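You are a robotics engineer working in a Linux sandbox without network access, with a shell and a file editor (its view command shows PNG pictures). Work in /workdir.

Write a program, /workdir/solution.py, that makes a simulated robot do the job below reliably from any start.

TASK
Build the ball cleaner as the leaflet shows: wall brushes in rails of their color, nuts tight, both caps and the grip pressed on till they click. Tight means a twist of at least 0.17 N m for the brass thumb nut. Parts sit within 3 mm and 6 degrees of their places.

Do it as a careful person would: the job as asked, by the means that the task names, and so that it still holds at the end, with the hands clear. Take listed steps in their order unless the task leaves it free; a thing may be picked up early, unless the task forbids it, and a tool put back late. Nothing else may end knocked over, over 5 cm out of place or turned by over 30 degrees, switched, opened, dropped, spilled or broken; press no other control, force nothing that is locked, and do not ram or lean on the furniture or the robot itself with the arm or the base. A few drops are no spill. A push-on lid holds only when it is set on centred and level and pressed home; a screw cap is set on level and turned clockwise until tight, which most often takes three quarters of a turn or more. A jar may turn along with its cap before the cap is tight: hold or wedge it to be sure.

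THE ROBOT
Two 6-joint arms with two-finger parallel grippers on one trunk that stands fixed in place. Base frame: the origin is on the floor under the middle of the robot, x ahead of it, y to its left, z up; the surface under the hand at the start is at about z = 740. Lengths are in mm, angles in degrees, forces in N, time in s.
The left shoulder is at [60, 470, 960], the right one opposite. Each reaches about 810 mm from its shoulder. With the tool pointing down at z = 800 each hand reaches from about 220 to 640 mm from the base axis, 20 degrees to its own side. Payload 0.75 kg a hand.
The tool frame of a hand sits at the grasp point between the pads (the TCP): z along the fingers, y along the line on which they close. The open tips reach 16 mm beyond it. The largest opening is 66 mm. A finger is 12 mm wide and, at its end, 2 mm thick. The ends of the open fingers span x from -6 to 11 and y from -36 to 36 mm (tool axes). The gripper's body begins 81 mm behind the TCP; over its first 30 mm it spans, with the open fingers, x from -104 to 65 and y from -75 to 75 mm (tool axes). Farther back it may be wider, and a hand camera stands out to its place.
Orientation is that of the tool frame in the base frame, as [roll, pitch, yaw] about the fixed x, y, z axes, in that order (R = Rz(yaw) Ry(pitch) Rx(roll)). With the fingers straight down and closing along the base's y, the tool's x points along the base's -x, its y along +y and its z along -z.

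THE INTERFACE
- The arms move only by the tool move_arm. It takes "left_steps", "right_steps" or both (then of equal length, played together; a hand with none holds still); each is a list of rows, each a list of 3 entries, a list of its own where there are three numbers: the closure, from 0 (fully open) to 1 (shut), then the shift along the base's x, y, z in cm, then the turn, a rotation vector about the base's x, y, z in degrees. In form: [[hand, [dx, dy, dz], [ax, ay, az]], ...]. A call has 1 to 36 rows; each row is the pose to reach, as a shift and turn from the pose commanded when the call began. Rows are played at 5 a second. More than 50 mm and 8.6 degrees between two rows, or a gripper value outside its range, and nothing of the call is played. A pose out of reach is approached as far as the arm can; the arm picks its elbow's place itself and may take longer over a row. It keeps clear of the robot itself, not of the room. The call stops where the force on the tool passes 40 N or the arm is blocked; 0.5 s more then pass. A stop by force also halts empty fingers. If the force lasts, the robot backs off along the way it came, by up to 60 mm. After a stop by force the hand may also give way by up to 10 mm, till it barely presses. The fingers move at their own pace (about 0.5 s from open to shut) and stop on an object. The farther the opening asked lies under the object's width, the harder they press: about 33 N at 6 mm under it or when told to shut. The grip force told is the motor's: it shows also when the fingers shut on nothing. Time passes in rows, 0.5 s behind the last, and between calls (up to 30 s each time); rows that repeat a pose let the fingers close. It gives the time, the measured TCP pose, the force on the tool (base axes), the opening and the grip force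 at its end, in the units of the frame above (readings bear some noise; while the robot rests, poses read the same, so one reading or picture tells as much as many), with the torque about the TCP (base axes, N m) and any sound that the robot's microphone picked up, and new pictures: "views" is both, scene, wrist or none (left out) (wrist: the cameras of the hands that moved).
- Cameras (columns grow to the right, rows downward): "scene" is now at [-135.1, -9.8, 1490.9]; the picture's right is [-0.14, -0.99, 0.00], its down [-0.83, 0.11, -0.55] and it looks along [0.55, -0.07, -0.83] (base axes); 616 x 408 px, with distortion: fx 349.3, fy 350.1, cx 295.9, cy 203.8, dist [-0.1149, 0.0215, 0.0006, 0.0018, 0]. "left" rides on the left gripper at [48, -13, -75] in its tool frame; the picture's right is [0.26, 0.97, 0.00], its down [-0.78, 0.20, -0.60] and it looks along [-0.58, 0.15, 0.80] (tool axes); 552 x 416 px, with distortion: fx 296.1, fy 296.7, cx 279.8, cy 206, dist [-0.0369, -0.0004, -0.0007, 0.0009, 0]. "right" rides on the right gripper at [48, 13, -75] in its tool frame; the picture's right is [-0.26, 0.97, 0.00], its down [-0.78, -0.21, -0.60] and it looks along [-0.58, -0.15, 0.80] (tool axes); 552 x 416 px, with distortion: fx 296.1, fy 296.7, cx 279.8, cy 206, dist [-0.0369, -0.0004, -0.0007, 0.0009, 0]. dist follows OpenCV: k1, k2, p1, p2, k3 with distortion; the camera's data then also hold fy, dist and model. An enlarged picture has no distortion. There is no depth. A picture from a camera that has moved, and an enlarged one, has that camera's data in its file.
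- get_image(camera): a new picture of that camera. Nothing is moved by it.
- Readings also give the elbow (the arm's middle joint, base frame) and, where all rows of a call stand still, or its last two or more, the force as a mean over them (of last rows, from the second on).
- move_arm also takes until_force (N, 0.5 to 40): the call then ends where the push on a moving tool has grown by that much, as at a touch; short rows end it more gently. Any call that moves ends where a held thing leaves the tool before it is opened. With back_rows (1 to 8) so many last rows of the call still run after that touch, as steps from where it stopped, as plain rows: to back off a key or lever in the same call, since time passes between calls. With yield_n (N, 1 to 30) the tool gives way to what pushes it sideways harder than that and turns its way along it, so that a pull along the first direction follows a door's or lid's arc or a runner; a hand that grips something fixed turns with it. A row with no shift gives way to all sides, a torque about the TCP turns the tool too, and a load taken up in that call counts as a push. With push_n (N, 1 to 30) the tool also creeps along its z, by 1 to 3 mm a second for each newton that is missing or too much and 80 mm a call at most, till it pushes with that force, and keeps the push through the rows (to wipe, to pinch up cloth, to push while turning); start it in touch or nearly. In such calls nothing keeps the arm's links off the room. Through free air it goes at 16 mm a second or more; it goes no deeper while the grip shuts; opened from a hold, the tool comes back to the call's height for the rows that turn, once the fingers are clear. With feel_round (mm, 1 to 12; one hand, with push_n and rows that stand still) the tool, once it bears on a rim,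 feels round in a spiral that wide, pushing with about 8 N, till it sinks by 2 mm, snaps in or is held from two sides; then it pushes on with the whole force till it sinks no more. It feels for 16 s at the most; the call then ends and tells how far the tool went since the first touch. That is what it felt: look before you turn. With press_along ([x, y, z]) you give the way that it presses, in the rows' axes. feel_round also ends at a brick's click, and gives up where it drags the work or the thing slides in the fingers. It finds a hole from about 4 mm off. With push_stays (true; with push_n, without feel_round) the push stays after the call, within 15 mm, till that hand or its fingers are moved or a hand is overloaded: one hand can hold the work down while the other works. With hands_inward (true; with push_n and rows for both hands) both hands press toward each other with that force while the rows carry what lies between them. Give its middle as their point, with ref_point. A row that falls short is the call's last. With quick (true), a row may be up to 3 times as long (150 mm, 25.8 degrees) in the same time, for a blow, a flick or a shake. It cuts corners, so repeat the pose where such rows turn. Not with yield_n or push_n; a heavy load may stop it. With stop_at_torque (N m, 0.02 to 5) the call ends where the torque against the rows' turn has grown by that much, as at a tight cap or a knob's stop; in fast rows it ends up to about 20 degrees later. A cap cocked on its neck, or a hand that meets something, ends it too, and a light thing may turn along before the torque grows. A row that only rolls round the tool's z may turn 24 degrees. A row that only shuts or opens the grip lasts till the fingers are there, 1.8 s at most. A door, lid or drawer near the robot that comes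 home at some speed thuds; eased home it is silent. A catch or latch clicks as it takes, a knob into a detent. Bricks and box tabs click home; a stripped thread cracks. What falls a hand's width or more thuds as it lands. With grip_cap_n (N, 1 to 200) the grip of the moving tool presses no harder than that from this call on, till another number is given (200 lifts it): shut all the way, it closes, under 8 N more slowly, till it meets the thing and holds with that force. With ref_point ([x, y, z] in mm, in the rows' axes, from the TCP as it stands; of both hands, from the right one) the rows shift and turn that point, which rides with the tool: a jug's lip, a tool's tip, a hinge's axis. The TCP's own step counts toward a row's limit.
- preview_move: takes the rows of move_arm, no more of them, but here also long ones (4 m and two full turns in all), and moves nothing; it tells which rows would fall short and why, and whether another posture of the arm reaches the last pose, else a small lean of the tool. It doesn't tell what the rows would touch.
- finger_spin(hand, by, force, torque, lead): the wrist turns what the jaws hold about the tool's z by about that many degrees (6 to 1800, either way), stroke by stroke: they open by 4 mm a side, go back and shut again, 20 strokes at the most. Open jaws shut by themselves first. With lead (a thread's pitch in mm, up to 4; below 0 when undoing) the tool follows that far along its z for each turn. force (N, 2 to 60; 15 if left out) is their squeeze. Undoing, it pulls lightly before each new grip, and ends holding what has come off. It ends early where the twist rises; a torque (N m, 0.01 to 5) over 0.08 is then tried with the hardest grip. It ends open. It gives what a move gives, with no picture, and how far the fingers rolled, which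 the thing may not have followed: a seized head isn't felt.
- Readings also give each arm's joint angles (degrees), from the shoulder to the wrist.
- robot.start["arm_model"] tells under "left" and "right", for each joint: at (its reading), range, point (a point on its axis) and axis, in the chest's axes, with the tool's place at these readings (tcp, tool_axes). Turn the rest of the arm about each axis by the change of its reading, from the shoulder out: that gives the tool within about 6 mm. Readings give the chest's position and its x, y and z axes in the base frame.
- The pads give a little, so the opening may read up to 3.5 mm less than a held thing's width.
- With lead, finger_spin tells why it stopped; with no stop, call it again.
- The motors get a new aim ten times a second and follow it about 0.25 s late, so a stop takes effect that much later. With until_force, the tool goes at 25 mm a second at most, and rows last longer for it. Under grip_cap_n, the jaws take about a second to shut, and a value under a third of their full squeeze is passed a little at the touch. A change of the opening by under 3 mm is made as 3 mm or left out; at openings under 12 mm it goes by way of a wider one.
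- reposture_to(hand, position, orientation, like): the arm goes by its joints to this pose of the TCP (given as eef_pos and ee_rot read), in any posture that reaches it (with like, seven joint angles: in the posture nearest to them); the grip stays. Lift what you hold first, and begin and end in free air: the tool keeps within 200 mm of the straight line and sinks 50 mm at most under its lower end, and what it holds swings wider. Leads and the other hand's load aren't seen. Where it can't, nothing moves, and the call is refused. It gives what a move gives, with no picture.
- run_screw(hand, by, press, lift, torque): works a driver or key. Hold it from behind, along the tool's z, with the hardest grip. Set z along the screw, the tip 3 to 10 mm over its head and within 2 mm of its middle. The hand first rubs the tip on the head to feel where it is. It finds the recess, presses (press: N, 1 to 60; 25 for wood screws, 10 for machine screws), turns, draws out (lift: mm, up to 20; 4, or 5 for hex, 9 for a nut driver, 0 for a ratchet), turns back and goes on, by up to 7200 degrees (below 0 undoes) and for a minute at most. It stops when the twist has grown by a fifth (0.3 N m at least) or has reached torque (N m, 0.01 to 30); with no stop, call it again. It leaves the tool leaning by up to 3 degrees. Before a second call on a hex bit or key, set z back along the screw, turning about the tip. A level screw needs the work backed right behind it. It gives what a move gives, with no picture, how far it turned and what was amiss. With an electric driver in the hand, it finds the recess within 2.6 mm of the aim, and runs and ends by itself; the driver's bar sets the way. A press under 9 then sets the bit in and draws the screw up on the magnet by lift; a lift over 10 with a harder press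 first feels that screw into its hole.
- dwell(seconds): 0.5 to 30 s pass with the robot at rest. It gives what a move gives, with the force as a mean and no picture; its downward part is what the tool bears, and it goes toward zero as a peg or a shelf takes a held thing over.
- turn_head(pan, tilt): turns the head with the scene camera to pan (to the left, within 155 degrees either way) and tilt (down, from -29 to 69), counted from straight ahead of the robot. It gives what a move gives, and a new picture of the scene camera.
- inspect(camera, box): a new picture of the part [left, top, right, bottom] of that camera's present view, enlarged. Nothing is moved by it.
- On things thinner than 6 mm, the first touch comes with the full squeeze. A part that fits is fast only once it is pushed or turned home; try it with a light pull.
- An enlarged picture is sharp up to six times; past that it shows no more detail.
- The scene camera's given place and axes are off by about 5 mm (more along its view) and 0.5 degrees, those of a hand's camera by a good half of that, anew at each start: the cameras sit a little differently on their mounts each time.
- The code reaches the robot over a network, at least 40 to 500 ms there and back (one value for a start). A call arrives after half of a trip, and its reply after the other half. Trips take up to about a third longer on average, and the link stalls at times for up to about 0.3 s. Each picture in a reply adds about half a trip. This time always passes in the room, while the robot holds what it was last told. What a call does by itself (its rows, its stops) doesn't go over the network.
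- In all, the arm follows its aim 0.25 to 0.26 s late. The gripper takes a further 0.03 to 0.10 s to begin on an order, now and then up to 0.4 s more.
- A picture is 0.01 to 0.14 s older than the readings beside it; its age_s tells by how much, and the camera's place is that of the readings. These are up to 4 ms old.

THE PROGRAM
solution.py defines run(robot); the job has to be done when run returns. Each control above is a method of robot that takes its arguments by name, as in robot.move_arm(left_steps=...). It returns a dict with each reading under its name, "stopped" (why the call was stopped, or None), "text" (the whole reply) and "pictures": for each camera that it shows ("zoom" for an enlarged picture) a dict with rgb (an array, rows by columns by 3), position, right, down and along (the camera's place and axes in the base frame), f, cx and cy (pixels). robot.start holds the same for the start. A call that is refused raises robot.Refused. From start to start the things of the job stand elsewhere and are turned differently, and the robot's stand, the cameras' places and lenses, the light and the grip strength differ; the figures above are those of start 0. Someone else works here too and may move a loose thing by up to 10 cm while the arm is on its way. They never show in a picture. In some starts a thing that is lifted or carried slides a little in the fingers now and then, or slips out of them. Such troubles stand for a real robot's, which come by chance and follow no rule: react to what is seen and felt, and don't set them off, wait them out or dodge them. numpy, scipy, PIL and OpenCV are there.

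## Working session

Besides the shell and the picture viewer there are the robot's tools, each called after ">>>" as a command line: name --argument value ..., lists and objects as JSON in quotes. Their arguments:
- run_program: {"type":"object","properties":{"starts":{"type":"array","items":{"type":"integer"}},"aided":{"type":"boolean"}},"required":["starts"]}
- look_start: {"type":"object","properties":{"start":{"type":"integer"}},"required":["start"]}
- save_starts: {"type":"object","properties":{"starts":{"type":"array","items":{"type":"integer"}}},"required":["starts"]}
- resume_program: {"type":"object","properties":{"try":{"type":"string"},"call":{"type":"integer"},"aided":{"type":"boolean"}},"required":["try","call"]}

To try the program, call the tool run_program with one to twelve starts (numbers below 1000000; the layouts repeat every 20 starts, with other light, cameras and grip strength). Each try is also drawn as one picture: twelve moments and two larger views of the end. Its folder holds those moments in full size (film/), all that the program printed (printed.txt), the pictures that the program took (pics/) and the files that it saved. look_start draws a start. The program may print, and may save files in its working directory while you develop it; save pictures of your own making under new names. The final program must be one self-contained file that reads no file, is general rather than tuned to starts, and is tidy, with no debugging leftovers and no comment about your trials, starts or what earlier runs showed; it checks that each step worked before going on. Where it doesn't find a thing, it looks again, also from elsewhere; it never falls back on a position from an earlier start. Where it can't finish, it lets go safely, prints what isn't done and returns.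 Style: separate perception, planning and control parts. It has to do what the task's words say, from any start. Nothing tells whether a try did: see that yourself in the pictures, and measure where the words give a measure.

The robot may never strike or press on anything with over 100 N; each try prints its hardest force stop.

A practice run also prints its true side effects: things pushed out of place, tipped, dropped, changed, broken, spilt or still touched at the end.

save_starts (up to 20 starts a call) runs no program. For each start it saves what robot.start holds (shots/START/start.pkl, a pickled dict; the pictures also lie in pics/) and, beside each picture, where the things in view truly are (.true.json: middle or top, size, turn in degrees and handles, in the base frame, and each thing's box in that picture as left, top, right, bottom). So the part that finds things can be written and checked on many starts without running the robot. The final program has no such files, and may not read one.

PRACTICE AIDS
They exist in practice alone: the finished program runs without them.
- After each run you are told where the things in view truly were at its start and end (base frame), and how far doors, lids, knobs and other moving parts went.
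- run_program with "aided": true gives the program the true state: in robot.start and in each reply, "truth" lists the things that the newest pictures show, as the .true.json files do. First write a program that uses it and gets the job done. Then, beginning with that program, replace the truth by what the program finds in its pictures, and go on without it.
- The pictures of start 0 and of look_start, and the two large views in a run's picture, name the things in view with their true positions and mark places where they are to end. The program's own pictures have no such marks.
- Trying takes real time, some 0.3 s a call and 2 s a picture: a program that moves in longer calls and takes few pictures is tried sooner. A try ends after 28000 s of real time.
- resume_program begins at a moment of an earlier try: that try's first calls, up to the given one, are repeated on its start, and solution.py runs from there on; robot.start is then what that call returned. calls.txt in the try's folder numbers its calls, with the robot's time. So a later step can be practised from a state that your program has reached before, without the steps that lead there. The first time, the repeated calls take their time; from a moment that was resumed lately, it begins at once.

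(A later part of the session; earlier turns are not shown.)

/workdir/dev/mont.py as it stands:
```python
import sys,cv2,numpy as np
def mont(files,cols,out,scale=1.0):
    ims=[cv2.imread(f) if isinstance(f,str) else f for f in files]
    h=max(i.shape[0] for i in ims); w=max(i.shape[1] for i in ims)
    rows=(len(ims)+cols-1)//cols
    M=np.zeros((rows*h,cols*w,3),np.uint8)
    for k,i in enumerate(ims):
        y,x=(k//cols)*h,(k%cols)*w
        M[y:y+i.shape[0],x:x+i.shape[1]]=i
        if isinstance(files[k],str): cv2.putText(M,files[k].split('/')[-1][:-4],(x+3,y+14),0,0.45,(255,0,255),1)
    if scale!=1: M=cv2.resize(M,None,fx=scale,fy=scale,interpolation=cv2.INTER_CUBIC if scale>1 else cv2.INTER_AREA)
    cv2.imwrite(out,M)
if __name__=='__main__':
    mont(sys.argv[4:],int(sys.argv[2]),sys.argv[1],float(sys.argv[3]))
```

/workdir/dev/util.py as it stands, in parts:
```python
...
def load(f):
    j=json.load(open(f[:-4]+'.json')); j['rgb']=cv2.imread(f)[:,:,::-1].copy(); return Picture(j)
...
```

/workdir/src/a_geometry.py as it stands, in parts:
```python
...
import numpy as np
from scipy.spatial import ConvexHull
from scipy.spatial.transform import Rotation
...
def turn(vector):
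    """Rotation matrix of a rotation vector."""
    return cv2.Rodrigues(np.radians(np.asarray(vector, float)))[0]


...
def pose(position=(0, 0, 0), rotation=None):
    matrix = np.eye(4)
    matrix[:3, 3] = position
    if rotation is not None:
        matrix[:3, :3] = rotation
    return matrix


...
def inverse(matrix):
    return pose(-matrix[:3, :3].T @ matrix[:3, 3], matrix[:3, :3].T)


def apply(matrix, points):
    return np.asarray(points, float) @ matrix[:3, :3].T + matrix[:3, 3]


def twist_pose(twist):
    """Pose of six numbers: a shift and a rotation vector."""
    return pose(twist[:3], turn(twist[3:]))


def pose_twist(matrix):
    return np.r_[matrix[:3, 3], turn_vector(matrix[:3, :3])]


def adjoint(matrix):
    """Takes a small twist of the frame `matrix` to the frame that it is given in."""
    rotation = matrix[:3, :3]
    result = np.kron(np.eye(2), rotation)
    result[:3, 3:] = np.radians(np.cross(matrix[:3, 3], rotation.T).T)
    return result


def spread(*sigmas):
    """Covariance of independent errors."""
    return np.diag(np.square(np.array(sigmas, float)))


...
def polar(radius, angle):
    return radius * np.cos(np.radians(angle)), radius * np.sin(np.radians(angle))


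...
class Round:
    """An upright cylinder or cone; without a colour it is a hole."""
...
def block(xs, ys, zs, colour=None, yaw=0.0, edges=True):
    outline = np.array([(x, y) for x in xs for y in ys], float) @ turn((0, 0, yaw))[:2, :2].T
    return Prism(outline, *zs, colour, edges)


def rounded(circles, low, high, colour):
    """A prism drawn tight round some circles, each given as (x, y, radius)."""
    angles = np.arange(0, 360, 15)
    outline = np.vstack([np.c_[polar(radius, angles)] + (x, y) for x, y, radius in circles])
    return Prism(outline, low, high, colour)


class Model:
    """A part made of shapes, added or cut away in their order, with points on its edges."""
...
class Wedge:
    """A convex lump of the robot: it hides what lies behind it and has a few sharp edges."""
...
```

```bash
cd /workdir; ls pics start0/pics shots/0 shots/0/pics; cat tool_layouts.py | head -30; cat dev/m9.py; python3 -c "
import json
j=json.load(open('shots/0/pics/'+[f for f in __import__('os').listdir('shots/0/pics') if 'scene' in f and 'true' in f][0]))
print(json.dumps(j)[:5000])"
```

```text
pics:

shots/0:
pics
start.pkl

shots/0/pics:
000_left.json
000_left.png
000_left.true.json
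000_right.json
000_right.png
000_right.true.json
000_scene.json
000_scene.png
000_scene.true.json

start0/pics:
000_left.json
000_left.png
000_right.json
000_right.png
000_scene.json
000_scene.png
import json,pickle,glob
for s in range(20):
    d={}
    L=[]
    for c in('scene','left','right'):
        for t in json.load(open(f'shots/{s}/pics/000_{c}.true.json'))['things']:
            k=(t['name'],tuple(t['centre']))
            if k not in d: d[k]=t
    st=pickle.load(open(f'shots/{s}/start.pkl','rb'))
    print('---',s,st['left_eef_pos'],st['right_eef_pos'],st['head pan, tilt'],st['chest position'], st['arm_model']['left']['point'][1])
    print('; '.join(f"{k[0].replace('ball cleaner ','').replace(' wall brush','W').replace('brass thumb ','')} {[int(x) for x in k[1]]} {t['yaw']:.0f}" for k,t in sorted(d.items())))
exec(open('dev/base.py').read())
np.set_printoptions(precision=2,suppress=True,linewidth=170)
st=pickle.load(open('shots/0/start.pkl','rb')); K=Kin(st['arm_model']['left'],np.array([0,0,960.]))
log=pickle.load(open('runs/005_start0/log.pkl','rb'))[1:]
pc=np.array([330,60,900.]); Rc=rpy(st['left_ee_rot']); seq=[np.zeros(3)]*4+[np.eye(3)[a]*d for a in range(3) for d in [1.5]*6+[-1.5]*8]
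DQ=[];TAU=[]
for r,v in zip(log,seq):
    pc=pc+v; q,_=K.ik(np.array(r['left_eef_pos']),rpy(r['left_ee_rot']),q6(r,'left')); qc,_=K.ik(pc,Rc,q)
    p,R,J=K.fk(q,True); tau=np.degrees(J[:3]).T@np.array(r['left_force'])/1000+J[3:].T@np.array(r['left_torque'])
    DQ.append(q-qc); TAU.append(tau)
DQ=np.array(DQ);TAU=np.array(TAU); print(q-q6(r,'left'))
for i in range(6):
    a=np.polyfit(DQ[:,i],TAU[:,i],1); print(i,'K Nm/deg',a,'dq range',DQ[:,i].min().round(2),DQ[:,i].max().round(2),'tau',TAU[:,i].min().round(2),TAU[:,i].max().round(2),'res',np.std(TAU[:,i]-np.polyval(a,DQ[:,i])).round(2))
log=pickle.load(open('runs/006_start1/log.pkl','rb')); st=pickle.load(open('shots/1/start.pkl','rb')); K=Kin(st['arm_model']['left'],np.array([0,0,960.]))
for r,x in((log[4],393),(log[5],273)):
    q,_=K.ik(np.array(r['left_eef_pos']),rpy(r['left_ee_rot']),q6(r,'left')); pc=[x,30,805]; qc,_=K.ik(np.array(pc),lean('left',pc),q)
    p,R,J=K.fk(q,True); tau=np.degrees(J[:3]).T@np.array(r['left_force'])/1000+J[3:].T@np.array(r['left_torque']); print(q-qc,tau,q-q6(r,'left'))
print(log[5]['text'][-700:])
print('----')
log=pickle.load(open('runs/005_start0/log.pkl','rb'))[1:]
F=np.array([r['left_force']+r['left_torque'] for r in log]); A=np.c_[DQ[:,[0,1,2,4]],np.ones(len(DQ))]
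B=np.linalg.lstsq(A,F,rcond=None)[0]; print(B, (F-A@B).std(0))
st=pickle.load(open('shots/0/start.pkl','rb')); K=Kin(st['arm_model']['left'],np.array([0,0,960.]))
p,R,J=K.fk(q6(log[5],'left'),True); J[:3]=np.degrees(J[:3])/1000
print(np.linalg.inv(J.T).T); print(np.linalg.pinv(J[:3].T).T)
{"time_s": 0.0, "things": [{"name": "ball cleaner tub", "centre": [515.0, 11.0, 791.0], "size": [190.0, 194.0, 103.0], "yaw": -94.0, "tilt": 0, "foot_top_z": [740.0, 843.0], "box": [217, 115, 291, 193]}, {"name": "round floor brush", "centre": [605.0, 362.0, 761.0], "size": [94.0, 94.0, 24.0], "yaw": -90.0, "tilt": 0, "foot_top_z": [749.0, 773.0], "box": [118, 138, 151, 165]}, {"name": "red wall brush", "centre": [460.0, 185.0, 779.0], "size": [40.0, 16.0, 60.0], "yaw": -90.0, "tilt": 0, "foot_top_z": [749.0, 809.0], "box": [179, 167, 199, 185]}, {"name": "red wall brush", "centre": [600.0, 185.0, 779.0], "size": [40.0, 16.0, 60.0], "yaw": -90.0, "tilt": 0, "foot_top_z": [749.0, 809.0], "box": [182, 130, 199, 147]}, {"name": "blue wall brush", "centre": [530.0, 185.0, 779.0], "size": [40.0, 16.0, 60.0], "yaw": -90.0, "tilt": 0, "foot_top_z": [749.0, 809.0], "box": [181, 147, 200, 165]}, {"name": "blue wall brush", "centre": [670.0, 185.0, 779.0], "size": [40.0, 16.0, 60.0], "yaw": -90.0, "tilt": 0, "foot_top_z": [749.0, 809.0]}, {"name": "paddle rotor", "centre": [473.0, 291.0, 793.0], "size": [78.0, 68.0, 88.0], "yaw": -30.0, "tilt": 0, "foot_top_z": [749.0, 837.0], "box": [132, 163, 164, 193]}, {"name": "seal ring", "centre": [615.0, 362.0, 763.0], "size": [188.0, 178.0, 5.0], "yaw": -90.0, "tilt": 0, "foot_top_z": [761.0, 766.0], "box": [99, 128, 164, 171]}, {"name": "teal bushing", "centre": [472.0, 405.0, 758.0], "size": [30.0, 30.0, 19.0], "yaw": -90.0, "tilt": 0, "foot_top_z": [749.0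, 768.0], "box": [105, 182, 118, 194]}, {"name": "ball cleaner lid", "centre": [615.0, -342.0, 769.0], "size": [188.0, 178.0, 17.0], "yaw": -90.0, "tilt": 0, "foot_top_z": [761.0, 778.0], "box": [342, 102, 404, 145]}, {"name": "crank arm", "centre": [465.0, -275.0, 767.0], "size": [83.0, 24.0, 36.0], "yaw": -90.0, "tilt": 0, "foot_top_z": [749.0, 785.0], "box": [344, 154, 374, 170]}, {"name": "brass thumb nut", "centre": [675.0, -155.0, 757.0], "size": [25.0, 25.0, 17.0], "yaw": -90.0, "tilt": 0, "foot_top_z": [749.0, 766.0], "box": [303, 111, 310, 120]}, {"name": "brass thumb nut", "centre": [610.0, -155.0, 757.0], "size": [25.0, 25.0, 17.0], "yaw": -90.0, "tilt": 0, "foot_top_z": [749.0, 766.0], "box": [304, 125, 313, 135]}, {"name": "brass thumb nut", "centre": [545.0, -155.0, 757.0], "size": [25.0, 25.0, 17.0], "yaw": -90.0, "tilt": 0, "foot_top_z": [749.0, 766.0], "box": [308, 141, 317, 151]}, {"name": "green port cap", "centre": [472.0, -168.0, 755.0], "size": [58.0, 58.0, 13.0], "yaw": -90.0, "tilt": 0, "foot_top_z": [749.0, 762.0], "box": [310, 157, 332, 175]}, {"name": "black shaft cap", "centre": [530.0, -218.0, 757.0], "size": [21.0, 21.0, 16.0], "yaw": -90.0, "tilt": 0, "foot_top_z": [749.0, 764.0], "box": [331, 145, 339, 153]}]}
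```

View /workdir/start0/pics/000_scene.png

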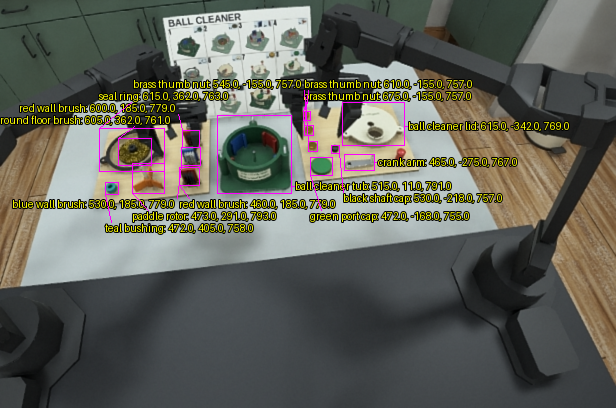

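```bash
cd /workdir; ls runs/003_start0/pics runs/002_start0/pics| grep png; python3 dev/mont.py /tmp/a.png 2 1.3 runs/003_start0/pics/012_zoom.png runs/003_start0/pics/013_zoom.png runs/003_start0/pics/014_zoom.png runs/003_start0/pics/011_zoom.png
```

```text
000_left.png
000_right.png
000_scene.png
001_scene.png
002_zoom.png
003_zoom.png
004_zoom.png
005_zoom.png
006_zoom.png
000_left.png
000_right.png
000_scene.png
004_scene.png
005_zoom.png
006_zoom.png
007_zoom.png
008_zoom.png
009_zoom.png
010_zoom.png
011_zoom.png
012_zoom.png
013_zoom.png
014_zoom.png
015_left.png
017_left.png
```

View /tmp/a.png

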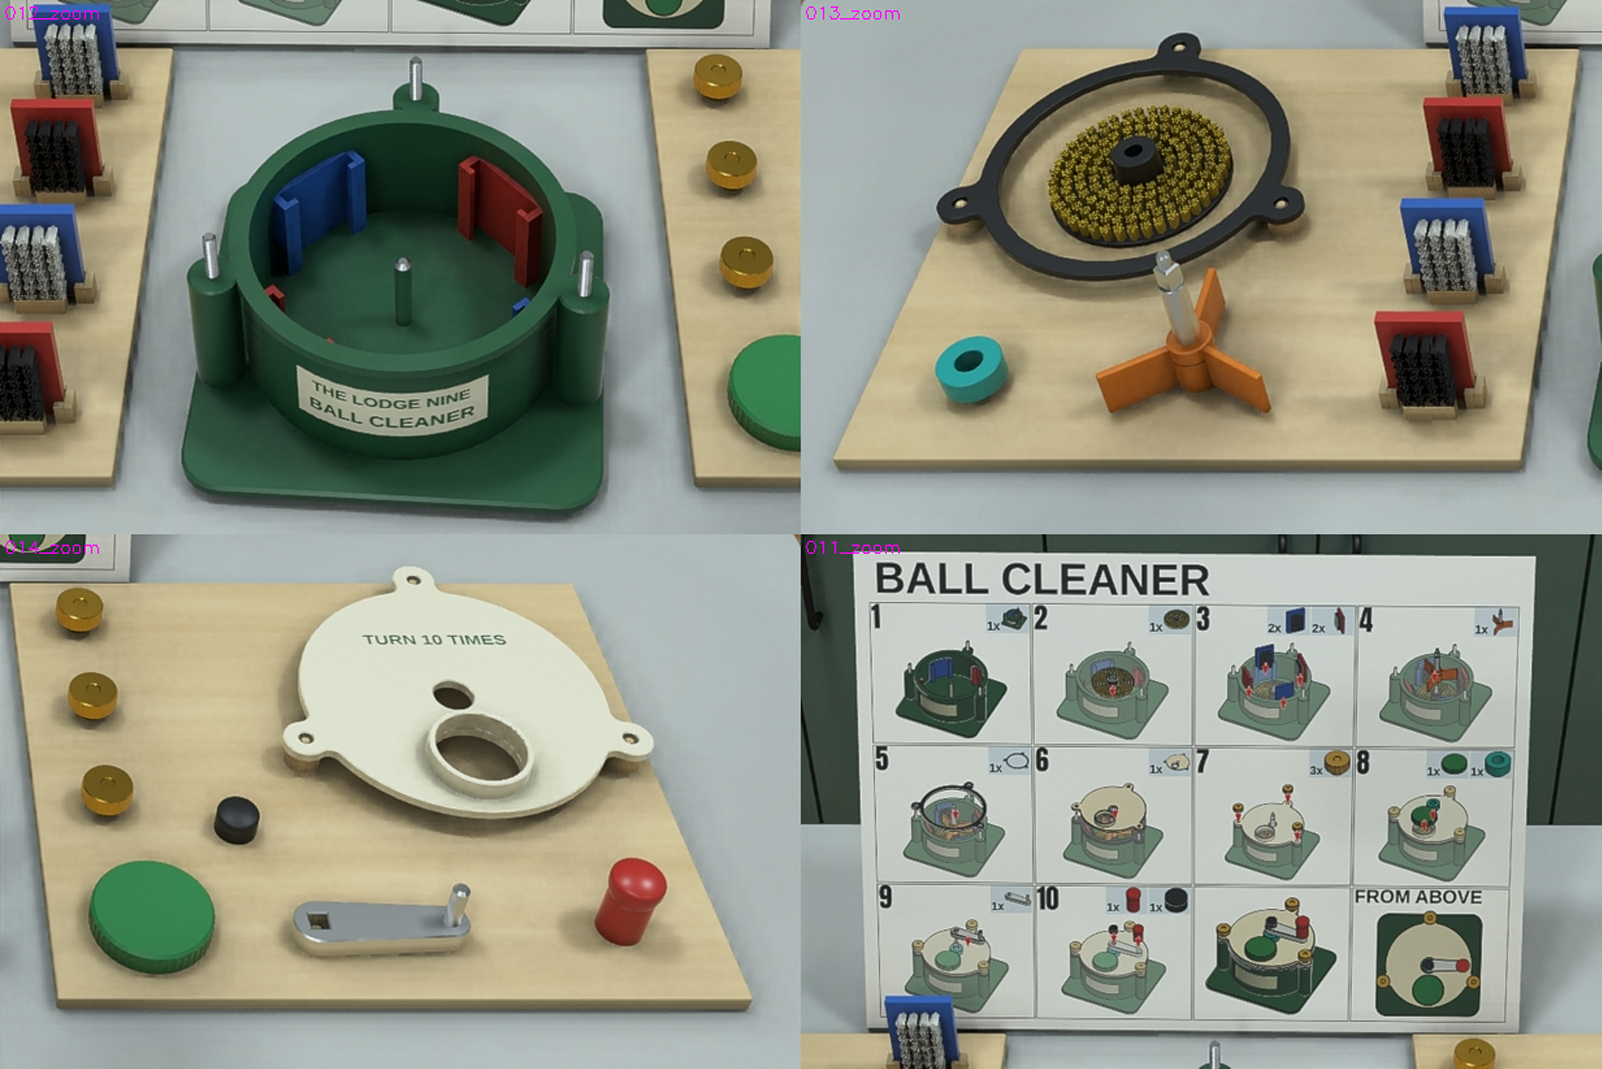

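```bash
cd /workdir; cat > src/b_parts.py <<'EOF'
# =============================================================================
# The kit: shapes of the parts, their seats in the leaflet, and the robot's hand
# =============================================================================

STUDS = [polar(88, angle) for angle in (0, 110, -110)]
RAILS = {45: "blue", -45: "red", -135: "blue", 135: "red"}
PORT = (-46, 0)
CRANK_PIN = (0, -62)
FLOOR, RAIL_TOP, RIM, POST_TOP, STUD_TOP = 18.5, 66, 80, 53, 103


def tub_shapes():
    shapes = [rounded([(x, y, 19) for x in (-76, 76) for y in (-76, 76)], 0, 10, "dark green"),
              Round(74, 10, 75, "dark green"), Round(79, 75, RIM, "dark green"), Round(70, FLOOR, RIM),
              Round(4, FLOOR, POST_TOP, "dark green")]
    for at in STUDS:
        shapes += [Round(11, 10, RIM, "dark green", at), Round(3, RIM, STUD_TOP - 1.5, "steel", at),
                   Round(3, STUD_TOP - 1.5, STUD_TOP, "steel", at, top_radius=1.8)]
    heights = (FLOOR, RAIL_TOP)
    for angle, colour in RAILS.items():
        shapes += [block((56.25, 68.25), (-24.5, 24.5), heights, colour, angle),
                   block((59.25, 66.25), (-20.5, 20.5), heights, None, angle),
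                   block((55, 60), (-16, 16), heights, None, angle)]
    return shapes


def ears(colour):
    return [shape for at in STUDS for shape in (Round(11, 0, 5, colour, at), Round(4.2, 0, 5, None, at))]


def wall_brush(colour, bristles):
    return [block((-3, 3), (-20, 20), (0, 60), colour),
            block((-13, -3), (-12, 12), (4, 48), bristles, edges=False)]


def rotor_shapes():
    paddles = [block((0, 44), (-1.75, 1.75), (1.5, 28), "orange", angle) for angle in (60, 180, -60)]
    return paddles + [Round(10, 0, 31.5, "orange"), Round(6, 31.5, 69, "steel"),
                      block((-4.25, 4.25), (-4.25, 4.25), (69, 80.5), "steel"), Round(3, 80.5, 88, "steel")]


# `period` is the turn after which a thing looks the same again: 0 for a round one.
Kind = namedtuple("Kind", "model period")
KINDS = {
    "board": Kind(Model([block((-140, 140), (-160, 160), (0, 9), "wood")], 6, 1.5), 180),
    "tub": Kind(Model(tub_shapes(), 3, 1), 360),
    "floor brush": Kind(Model([Round(47, 0, 2.5, "black"), Round(45, 2.5, 13, "yellow", edges=False),
                               Round(11.5, 2.5, 24, "black"), Round(4.4, 0, 24)]), 0),
    "red wall brush": Kind(Model(wall_brush("red", "black")), 360),
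    "blue wall brush": Kind(Model(wall_brush("blue", "grey")), 360),
    "rotor": Kind(Model(rotor_shapes()), 360),
    "seal ring": Kind(Model([Round(79, 0, 5, "black"), Round(70, 0, 5)] + ears("black"), 3), 360),
    "lid": Kind(Model([Round(79, 0, 5, "cream"), Round(10, 0, 5), Round(24.5, 5, 17, "cream", PORT),
                       Round(21.5, 0, 17, None, PORT)] + ears("cream"), 3), 360),
    "nut": Kind(Model([Round(6, 0, 7, "brass"), Round(12.5, 7, 17, "brass")], 2), 0),
    "port cap": Kind(Model([Round(29, 0, 11.5, "green"), Round(29, 11.5, 13, "green", top_radius=27.5)]), 0),
    "bushing": Kind(Model([Round(9.5, 0, 7, "teal"), Round(15, 7, 19, "teal"), Round(6.4, 0, 19)], 2), 0),
    "crank": Kind(Model([rounded([(0, 0, 12), (*CRANK_PIN, 9)], 0, 12, "steel"),
                         block((-4.5, 4.5), (-4.5, 4.5), (0, 12)), Round(3.5, 12, 36, "steel", CRANK_PIN)], 2), 360),
    "shaft cap": Kind(Model([Round(10.3, 0, 13.5, "black"), Round(10.3, 13.5, 15.5, "black", top_radius=7)], 2), 0),
    "grip": Kind(Model([Round(10.5, 0, 30, "red"), Round(12, 30, 37, "red"),
                        Round(12, 37, 40, "red", top_radius=8)], 2), 0),
}


def finger(side):
    """The blade and the root of one finger, from the middle of its pad."""
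    def mirrored(points):
        return [(x, side * y, z) for x, y, z in points]

    blade = [(x, y, 17.7) for x in (-2.2, 8.8) for y in (0, 3)]
    blade += [(x, y, -41.3) for x, y in ((21.3, 0), (-21.7, 3), (21.3, 26), (-21.7, 26))]
    lines = (((7.9, 0.3, 16.7), (-1.5, 0.3, 16.7)), ((7.9, 1.5, 16.7), (16.9, 16.9, -24.3)),
             ((-1.5, 0, 16.7), (-15.6, 3.8, -24.3)))
    root = [(x, y, z) for y in (3, 36)
            for x, z in ((19, -35), (27, -41), (32, -54), (32, -79), (-28, -79), (-20, -39))]
    return Wedge(mirrored(blade), [mirrored(line) for line in lines]), Wedge(mirrored(root))


FINGERS = {side: finger(side) for side in (-1, 1)}


def fingers(width):
    return [(lump, pose((0, side * width / 2, 0))) for side in (-1, 1) for lump in FINGERS[side]]


EOF
python3 - <<'EOF'
import pickle
log=pickle.load(open('/workdir/runs/006_start0/log.pkl','rb'))
print([k for k in log[1]]); print(log[2]['text'])
import glob
print(open('/workdir/runs/003_start0/calls.txt').read()[:1500])
print(open('/workdir/runs/003_start0/pics/012_zoom.json').read()); print(open('/workdir/runs/003_start0/pics/004_scene.json').read())
st=pickle.load(open('/workdir/shots/0/start.pkl','rb')); print(st['arm_model']['left']); print([k for k in st])
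log=pickle.load(open('/workdir/runs/003_start0/log.pkl','rb'))
for r in log: print([k for k in r][:6], len(r), r['text'][:60].replace('\n','|'))
EOF
```

```text
['stopped', 'text', 'time', 'left_eef_pos', 'left_ee_rot', 'left_force', 'left_torque', 'left_grip_width', 'left_gripper_force', 'left_joint angles', 'left_elbow', 'right_eef_pos', 'right_ee_rot', 'right_force', 'right_torque', 'right_grip_width', 'right_gripper_force', 'right_joint angles', 'right_elbow', 'chest position', 'chest axes', 'head pan, tilt', 'truth', 'pictures', 'tag']
time: 5.1
left_eef_pos: [455.4, 189.6, 836.9]
left_ee_rot: [-179.9, -0.3, 179.9]
left_force: [-5.2, 4.7, 0.5]
left_torque: [0.13, 0.05, -0.15]
left_grip_width: 65.9
left_gripper_force: 0.0
left_joint angles: [35.2, 34.5, 0.0, 82.7, 0.3, 63.1, 35.0]
left_elbow: [238.9, 344.0, 1174.0]
right_eef_pos: [456.5, -252.4, 801.7]
right_ee_rot: [179.9, -0.4, -179.9]
right_force: [-5.7, -2.4, 1.9]
right_torque: [-0.09, 0.09, -0.05]
right_grip_width: 65.9
right_gripper_force: 0.0
right_joint angles: [28.6, 32.7, 0.0, 93.8, 0.4, 53.8, 28.2]
right_elbow: [246.1, -368.0, 1179.9]
left joints allow a turn about the tool's z of: [210.0, -140.0]
right joints allow a turn about the tool's z of: [140.0, -200.0]
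chest position: [-0.0, 0.0, 960.2]
chest axes: [[1.0, 0.0, 0.0], [0.0, 1.0, 0.0], [0.0, 0.0, 1.0]]
head pan, tilt: [0.0, 48.1]
1 2.7 s move_arm
2 5.7 s move_arm
3 7.3 s turn_head
4 7.8 s inspect
5 8.2 s inspect
6 8.8 s inspect
7 9.3 s inspect
8 9.8 s inspect
9 10.2 s inspect
10 10.8 s inspect
11 11.3 s inspect
12 11.8 s inspect
13 12.3 s inspect
14 16.3 s move_arm
15 17.5 s move_arm

{"position": [-119.3, 0.1, 1514.0], "right": [0.0009, -1.0, 0.0], "down": [-0.6427, -0.0006, -0.7661], "along": [0.7661, 0.0007, -0.6427], "f": 1572.3, "cx": 335.5, "cy": -50.2, "age_s": 0.032}
{"position": [-119.3, 0.1, 1514.0], "right": [0.0008, -1.0, 0.0], "down": [-0.6428, -0.0005, -0.766], "along": [0.766, 0.0006, -0.6428], "f": 349.3, "cx": 295.9, "cy": 203.8, "fy": 350.1, "dist": [-0.1149, 0.0215, 0.0006, 0.0018, 0], "model": "radial", "age_s": 0.036}
{'at': [43.73, 20.37, 0.0, 79.43, 0.1, 81.48, 43.52], 'range': [[-175.0, 175.0], [-104.0, 70.0], [0.0, 0.0], [2.0, 178.0], [-175.0, 175.0], [-105.0, 126.0], [-175.0, 175.0]], 'point': [[60.0, 470.0, -48.0], [60.0, 470.0, 0.0], [60.0, 470.0, 0.0], [175.8, 359.2, 260.5], [318.2, 223.0, 226.5], [389.4, 154.9, 209.4], [387.6, 156.3, 104.7]], 'axis': [[0.0, 0.0, -1.0], [0.6913, 0.7226, 0.0], [0.0, 0.0, 0.0], [0.6913, 0.7226, 0.0], [-0.712, 0.6812, 0.1702], [0.6911, 0.7228, -0.0017], [0.0173, -0.0142, 0.9997]], 'slides': [False, False, False, False, False, False, False], 'tcp': [386.0, 157.7, 9.7], 'tool_axes': [[-0.9999, 0.0026, 0.0166], [0.0028, 0.9999, 0.0142], [-0.0165, 0.0142, -0.9998]]}
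['stopped', 'text', 'time', 'left_eef_pos', 'left_ee_rot', 'left_force', 'left_torque', 'left_grip_width', 'left_gripper_force', 'left_joint angles', 'left_elbow', 'right_eef_pos', 'right_ee_rot', 'right_force', 'right_torque', 'right_grip_width', 'right_gripper_force', 'right_joint angles', 'right_elbow', 'chest position', 'chest axes', 'head pan, tilt', 'pictures', 'arm_model']
['stopped', 'text', 'time', 'left_eef_pos', 'left_ee_rot', 'left_force'] 26 time: 2.7|left_eef_pos: [352.4, 397.3, 1054.0]|left_ee_rot: 
['stopped', 'text', 'time', 'left_eef_pos', 'left_ee_rot', 'left_force'] 26 time: 5.7|left_eef_pos: [352.1, 397.4, 1053.8]|left_ee_rot: 
['stopped', 'text', 'time', 'left_eef_pos', 'left_ee_rot', 'left_force'] 25 time: 7.3|left_eef_pos: [352.0, 397.5, 1053.7]|left_ee_rot: 
['stopped', 'text', '8.00 times; it has an f, cx and cy of its own', 'truth', 'pictures', 'tag'] 6 8.00 times; it has an f, cx and cy of its own
['stopped', 'text', '8.04 times; it has an f, cx and cy of its own', 'truth', 'pictures', 'tag'] 6 8.04 times; it has an f, cx and cy of its own
['stopped', 'text', '8.03 times; it has an f, cx and cy of its own', 'truth', 'pictures', 'tag'] 6 8.03 times; it has an f, cx and cy of its own
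['stopped', 'text', '8.07 times; it has an f, cx and cy of its own', 'truth', 'pictures', 'tag'] 6 8.07 times; it has an f, cx and cy of its own
['stopped', 'text', '8.04 times; it has an f, cx and cy of its own', 'truth', 'pictures', 'tag'] 6 8.04 times; it has an f, cx and cy of its own
['stopped', 'text', '8.08 times; it has an f, cx and cy of its own', 'truth', 'pictures', 'tag'] 6 8.08 times; it has an f, cx and cy of its own
['stopped', 'text', '3.87 times; it has an f, cx and cy of its own', 'truth', 'pictures', 'tag'] 6 3.87 times; it has an f, cx and cy of its own
['stopped', 'text', '4.50 times; it has an f, cx and cy of its own', 'truth', 'pictures', 'tag'] 6 4.50 times; it has an f, cx and cy of its own
['stopped', 'text', '4.32 times; it has an f, cx and cy of its own', 'truth', 'pictures', 'tag'] 6 4.32 times; it has an f, cx and cy of its own
['stopped', 'text', '4.38 times; it has an f, cx and cy of its own', 'truth', 'pictures', 'tag'] 6 4.38 times; it has an f, cx and cy of its own
['stopped', 'text', 'time', 'left_eef_pos', 'left_ee_rot', 'left_force'] 26 time: 16.3|left_eef_pos: [597.5, 73.0, 957.2]|left_ee_rot: [
['stopped', 'text', 'time', 'left_eef_pos', 'left_ee_rot', 'left_force'] 27 time: 17.5|left_eef_pos: [598.5, 72.4, 951.2]|left_ee_rot: [
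```

```bash
cd /workdir; cat > src/d_belief.py <<'EOF'
# =============================================================================
# Perception: what is believed about all poses, with their errors
# =============================================================================


class Belief:
    """One Kalman filter over the errors of the arms, the cameras and the things."""

    def __init__(self):
        self.cov = np.zeros((0, 0))
        self.owners = []

    def add(self, owner, cov):
        slot = slice(len(self.cov), len(self.cov) + len(cov))
        self.cov = block_diag(self.cov, cov)
        self.owners.append(owner)
        return slot

    def redefine(self, slot, rows, cov=0):
        """Makes some errors a mix of the present ones, plus new noise."""
        change = np.eye(len(self.cov))
        change[slot] = rows
        self.cov = change @ self.cov @ change.T
        self.cov[slot, slot] += cov

    def learn(self, rows, before, shift, after):
        """Takes in that a mix of errors with covariance `before` is `shift`, with covariance `after`."""
        gain = self.cov @ rows.T @ np.linalg.inv(before)
        self.cov -= gain @ (before - after) @ gain.T
        self.cov = (self.cov + self.cov.T) / 2
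        change = gain @ shift
        for owner in self.owners:
            owner.correct(change[owner.slot])


class Frame:
    """A frame that rides on another one; the belief holds the error of its pose there."""

    def __init__(self, belief, parent, local, cov):
        self.belief, self.parent, self.local = belief, parent, local
        self.slot = belief.add(self, cov)

    @property
    def pose(self):
        return self.parent.pose @ self.local if self.parent else self.local

    def rows(self):
        """How the belief's errors move this frame, in its own axes."""
        rows = np.zeros((6, len(self.belief.cov)))
        rows[:, self.slot] = np.eye(6)
        return rows + adjoint(inverse(self.local)) @ self.parent.rows() if self.parent else rows

    def correct(self, change):
        self.local = self.local @ twist_pose(change)

    def seen_from(self, other):
        """Its pose in another frame, and how the belief's errors change that."""
        local = inverse(other.pose) @ self.pose
        return local, self.rows() - adjoint(inverse(local)) @ other.rows()

    def ride_on(self, parent):
        self.local, rows = self.seen_from(parent)
        self.parent = parent
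        self.belief.redefine(self.slot, rows)

    def put(self, parent, local, cov):
        """Forgets what was known of it."""
        self.parent, self.local = parent, local
        self.belief.redefine(self.slot, 0, cov)

    def loosen(self, cov):
        self.belief.cov[self.slot, self.slot] += cov

    def constrain(self, mixes, shifts, sigmas):
        """Takes in that some mixes of its own twist have the given values, within `sigmas`."""
        rows = np.zeros((len(mixes), len(self.belief.cov)))
        rows[:, self.slot] = mixes
        before = rows @ self.belief.cov @ rows.T + spread(*sigmas)
        self.belief.learn(rows, before, np.asarray(shifts, float), 0 * before)


class Thing(Frame):
    """A part, a board or the tub."""

    def __init__(self, belief, name, parent, local, cov):
        super().__init__(belief, parent, local, cov)
        self.name = name
        self.model, self.period = KINDS[name]

    @property
    def corners(self):
        box = np.array(np.meshgrid(*zip(self.model.low, self.model.high))).reshape(3, -1).T
        return apply(self.pose, box)

    def rides_on(self, frame):
        return self.parent is frame or isinstance(self.parent, Thing) and self.parent.rides_on(frame)


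class Chain:
    """The kinematics of one arm, as the robot gives them."""

    JOINTS = [0, 1, 3, 4, 5, 6]

    def __init__(self, model, chest):
        self.rest, self.limits = (np.array(model[key])[self.JOINTS] for key in ("at", "range"))
        self.points = apply(chest, np.array(model["point"])[self.JOINTS])
        self.axes = np.array(model["axis"])[self.JOINTS] @ chest[:3, :3].T
        self.axes /= np.linalg.norm(self.axes, axis=1, keepdims=True)
        tool_axes = Rotation.from_matrix(np.transpose(model["tool_axes"])).as_matrix()
        self.tool = chest @ pose(model["tcp"], tool_axes)

    def links(self, joints):
        """The tool's pose, and a point on each joint's axis with its direction."""
        moved, points, axes = np.eye(4), [], []
        for point, axis, angle in zip(self.points, self.axes, joints - self.rest):
            points.append(apply(moved, point))
            axes.append(moved[:3, :3] @ axis)
            rotation = turn(axis * angle)
            moved = moved @ pose(point - rotation @ point, rotation)
        return moved @ self.tool, np.array(points), np.array(axes)

    def forward(self, joints):
        """The tool's pose, and its twist in its own axes for a degree of each joint."""
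        tool, points, axes = self.links(joints)
        shifts = np.radians(np.cross(axes, tool[:3, 3] - points))
        return tool, np.hstack([shifts @ tool[:3, :3], axes @ tool[:3, :3]]).T

    def solve(self, goal, joints):
        """Joint angles near `joints` that give this pose, or None."""
        joints, worth = np.array(joints, float), np.array([1, 1, 1, 3, 3, 3.0])
        for _ in range(40):
            tool, motion = self.forward(joints)
            miss, motion = worth * pose_twist(inverse(tool) @ goal), worth[:, None] * motion
            if np.abs(miss).max() < 0.01:
                return joints
            step = np.linalg.solve(motion.T @ motion + 0.01 * np.eye(6), motion.T @ miss)
            joints += step * min(1, 25 / np.abs(step).max())
            joints[2] = max(joints[2], self.limits[2, 0])
        return None


class Linkage:
    """Where an arm's wrist truly is: its joint readings with errors that are learnt from pictures.

    Each joint has a fixed offset, a sag under its load, and a rest that drifts as the arm moves.
    """

    OFFSET = np.array([1.5, 1.5, 1.5, 2.5, 2.5, 2.5])
    SAG = np.array([0.01, 1.0, 1.0, 1.5, 1.5, 0.01])
    DRIFT = np.array([0.2, 0.2, 0.25, 0.5, 0.5, 0.5])

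    def __init__(self, belief, chain, joints):
        self.belief, self.chain, self.joints = belief, chain, joints
        self.errors = np.zeros((3, 6))
        self.slot = belief.add(self, spread(*self.OFFSET, *self.SAG, *self.DRIFT))
        self._pose = None

    def shares(self, joints):
        """How much of each kind of error each joint shows in this posture."""
        tool, points, axes = self.chain.links(joints)
        levers = np.cross(axes, apply(tool, (0, 0, -110)) - points)[:, 2]
        return np.array([np.ones(6), -levers / (1, 400, 300, 100, 100, 1e3), np.ones(6)])

    def true_joints(self, joints):
        return joints + (self.errors * self.shares(joints)).sum(0)

    @property
    def pose(self):
        if self._pose is None:
            self._pose = self.chain.links(self.true_joints(self.joints))[0]
        return self._pose

    def rows(self):
        motion = self.chain.forward(self.true_joints(self.joints))[1]
        rows = np.zeros((6, len(self.belief.cov)))
        rows[:, self.slot] = np.hstack([motion * share for share in self.shares(self.joints)])
        return rows

    def correct(self, change):
        self.errors += change.reshape(3, 6)
        self._pose = None

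    def read(self, joints):
        kept = np.exp(-np.linalg.norm(joints - self.joints) / 60)
        drift = slice(self.slot.stop - 6, self.slot.stop)
        self.belief.redefine(drift, kept * np.eye(len(self.belief.cov))[drift],
                             (1 - kept ** 2) * spread(*self.DRIFT))
        self.errors[2] *= kept
        self.joints, self._pose = joints, None

    def solve(self, goal, guess):
        """The readings at which the wrist truly has this pose, or None."""
        true = self.chain.solve(goal, self.true_joints(guess))
        return None if true is None else 2 * true - self.true_joints(2 * true - self.true_joints(true)) \
            - true + (2 * true - self.true_joints(true))


EOF
python3 - <<'EOF'
import re
p='/workdir/src/d_belief.py'; s=open(p).read()
a=s.index('        return None if true is None else 2 * true'); 
s=s[:a]+'''        if true is None:
            return None
        joints = true
        for _ in range(2):
            joints = joints + true - self.true_joints(joints)
        return joints


'''
open(p,'w').write(s)
p='/workdir/src/a_geometry.py'; s=open(p).read()
s=s.replace('from scipy.spatial import ConvexHull','from scipy.linalg import block_diag\nfrom scipy.spatial import ConvexHull')
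open(p,'w').write(s)
EOF
```

```text
(no output)
```

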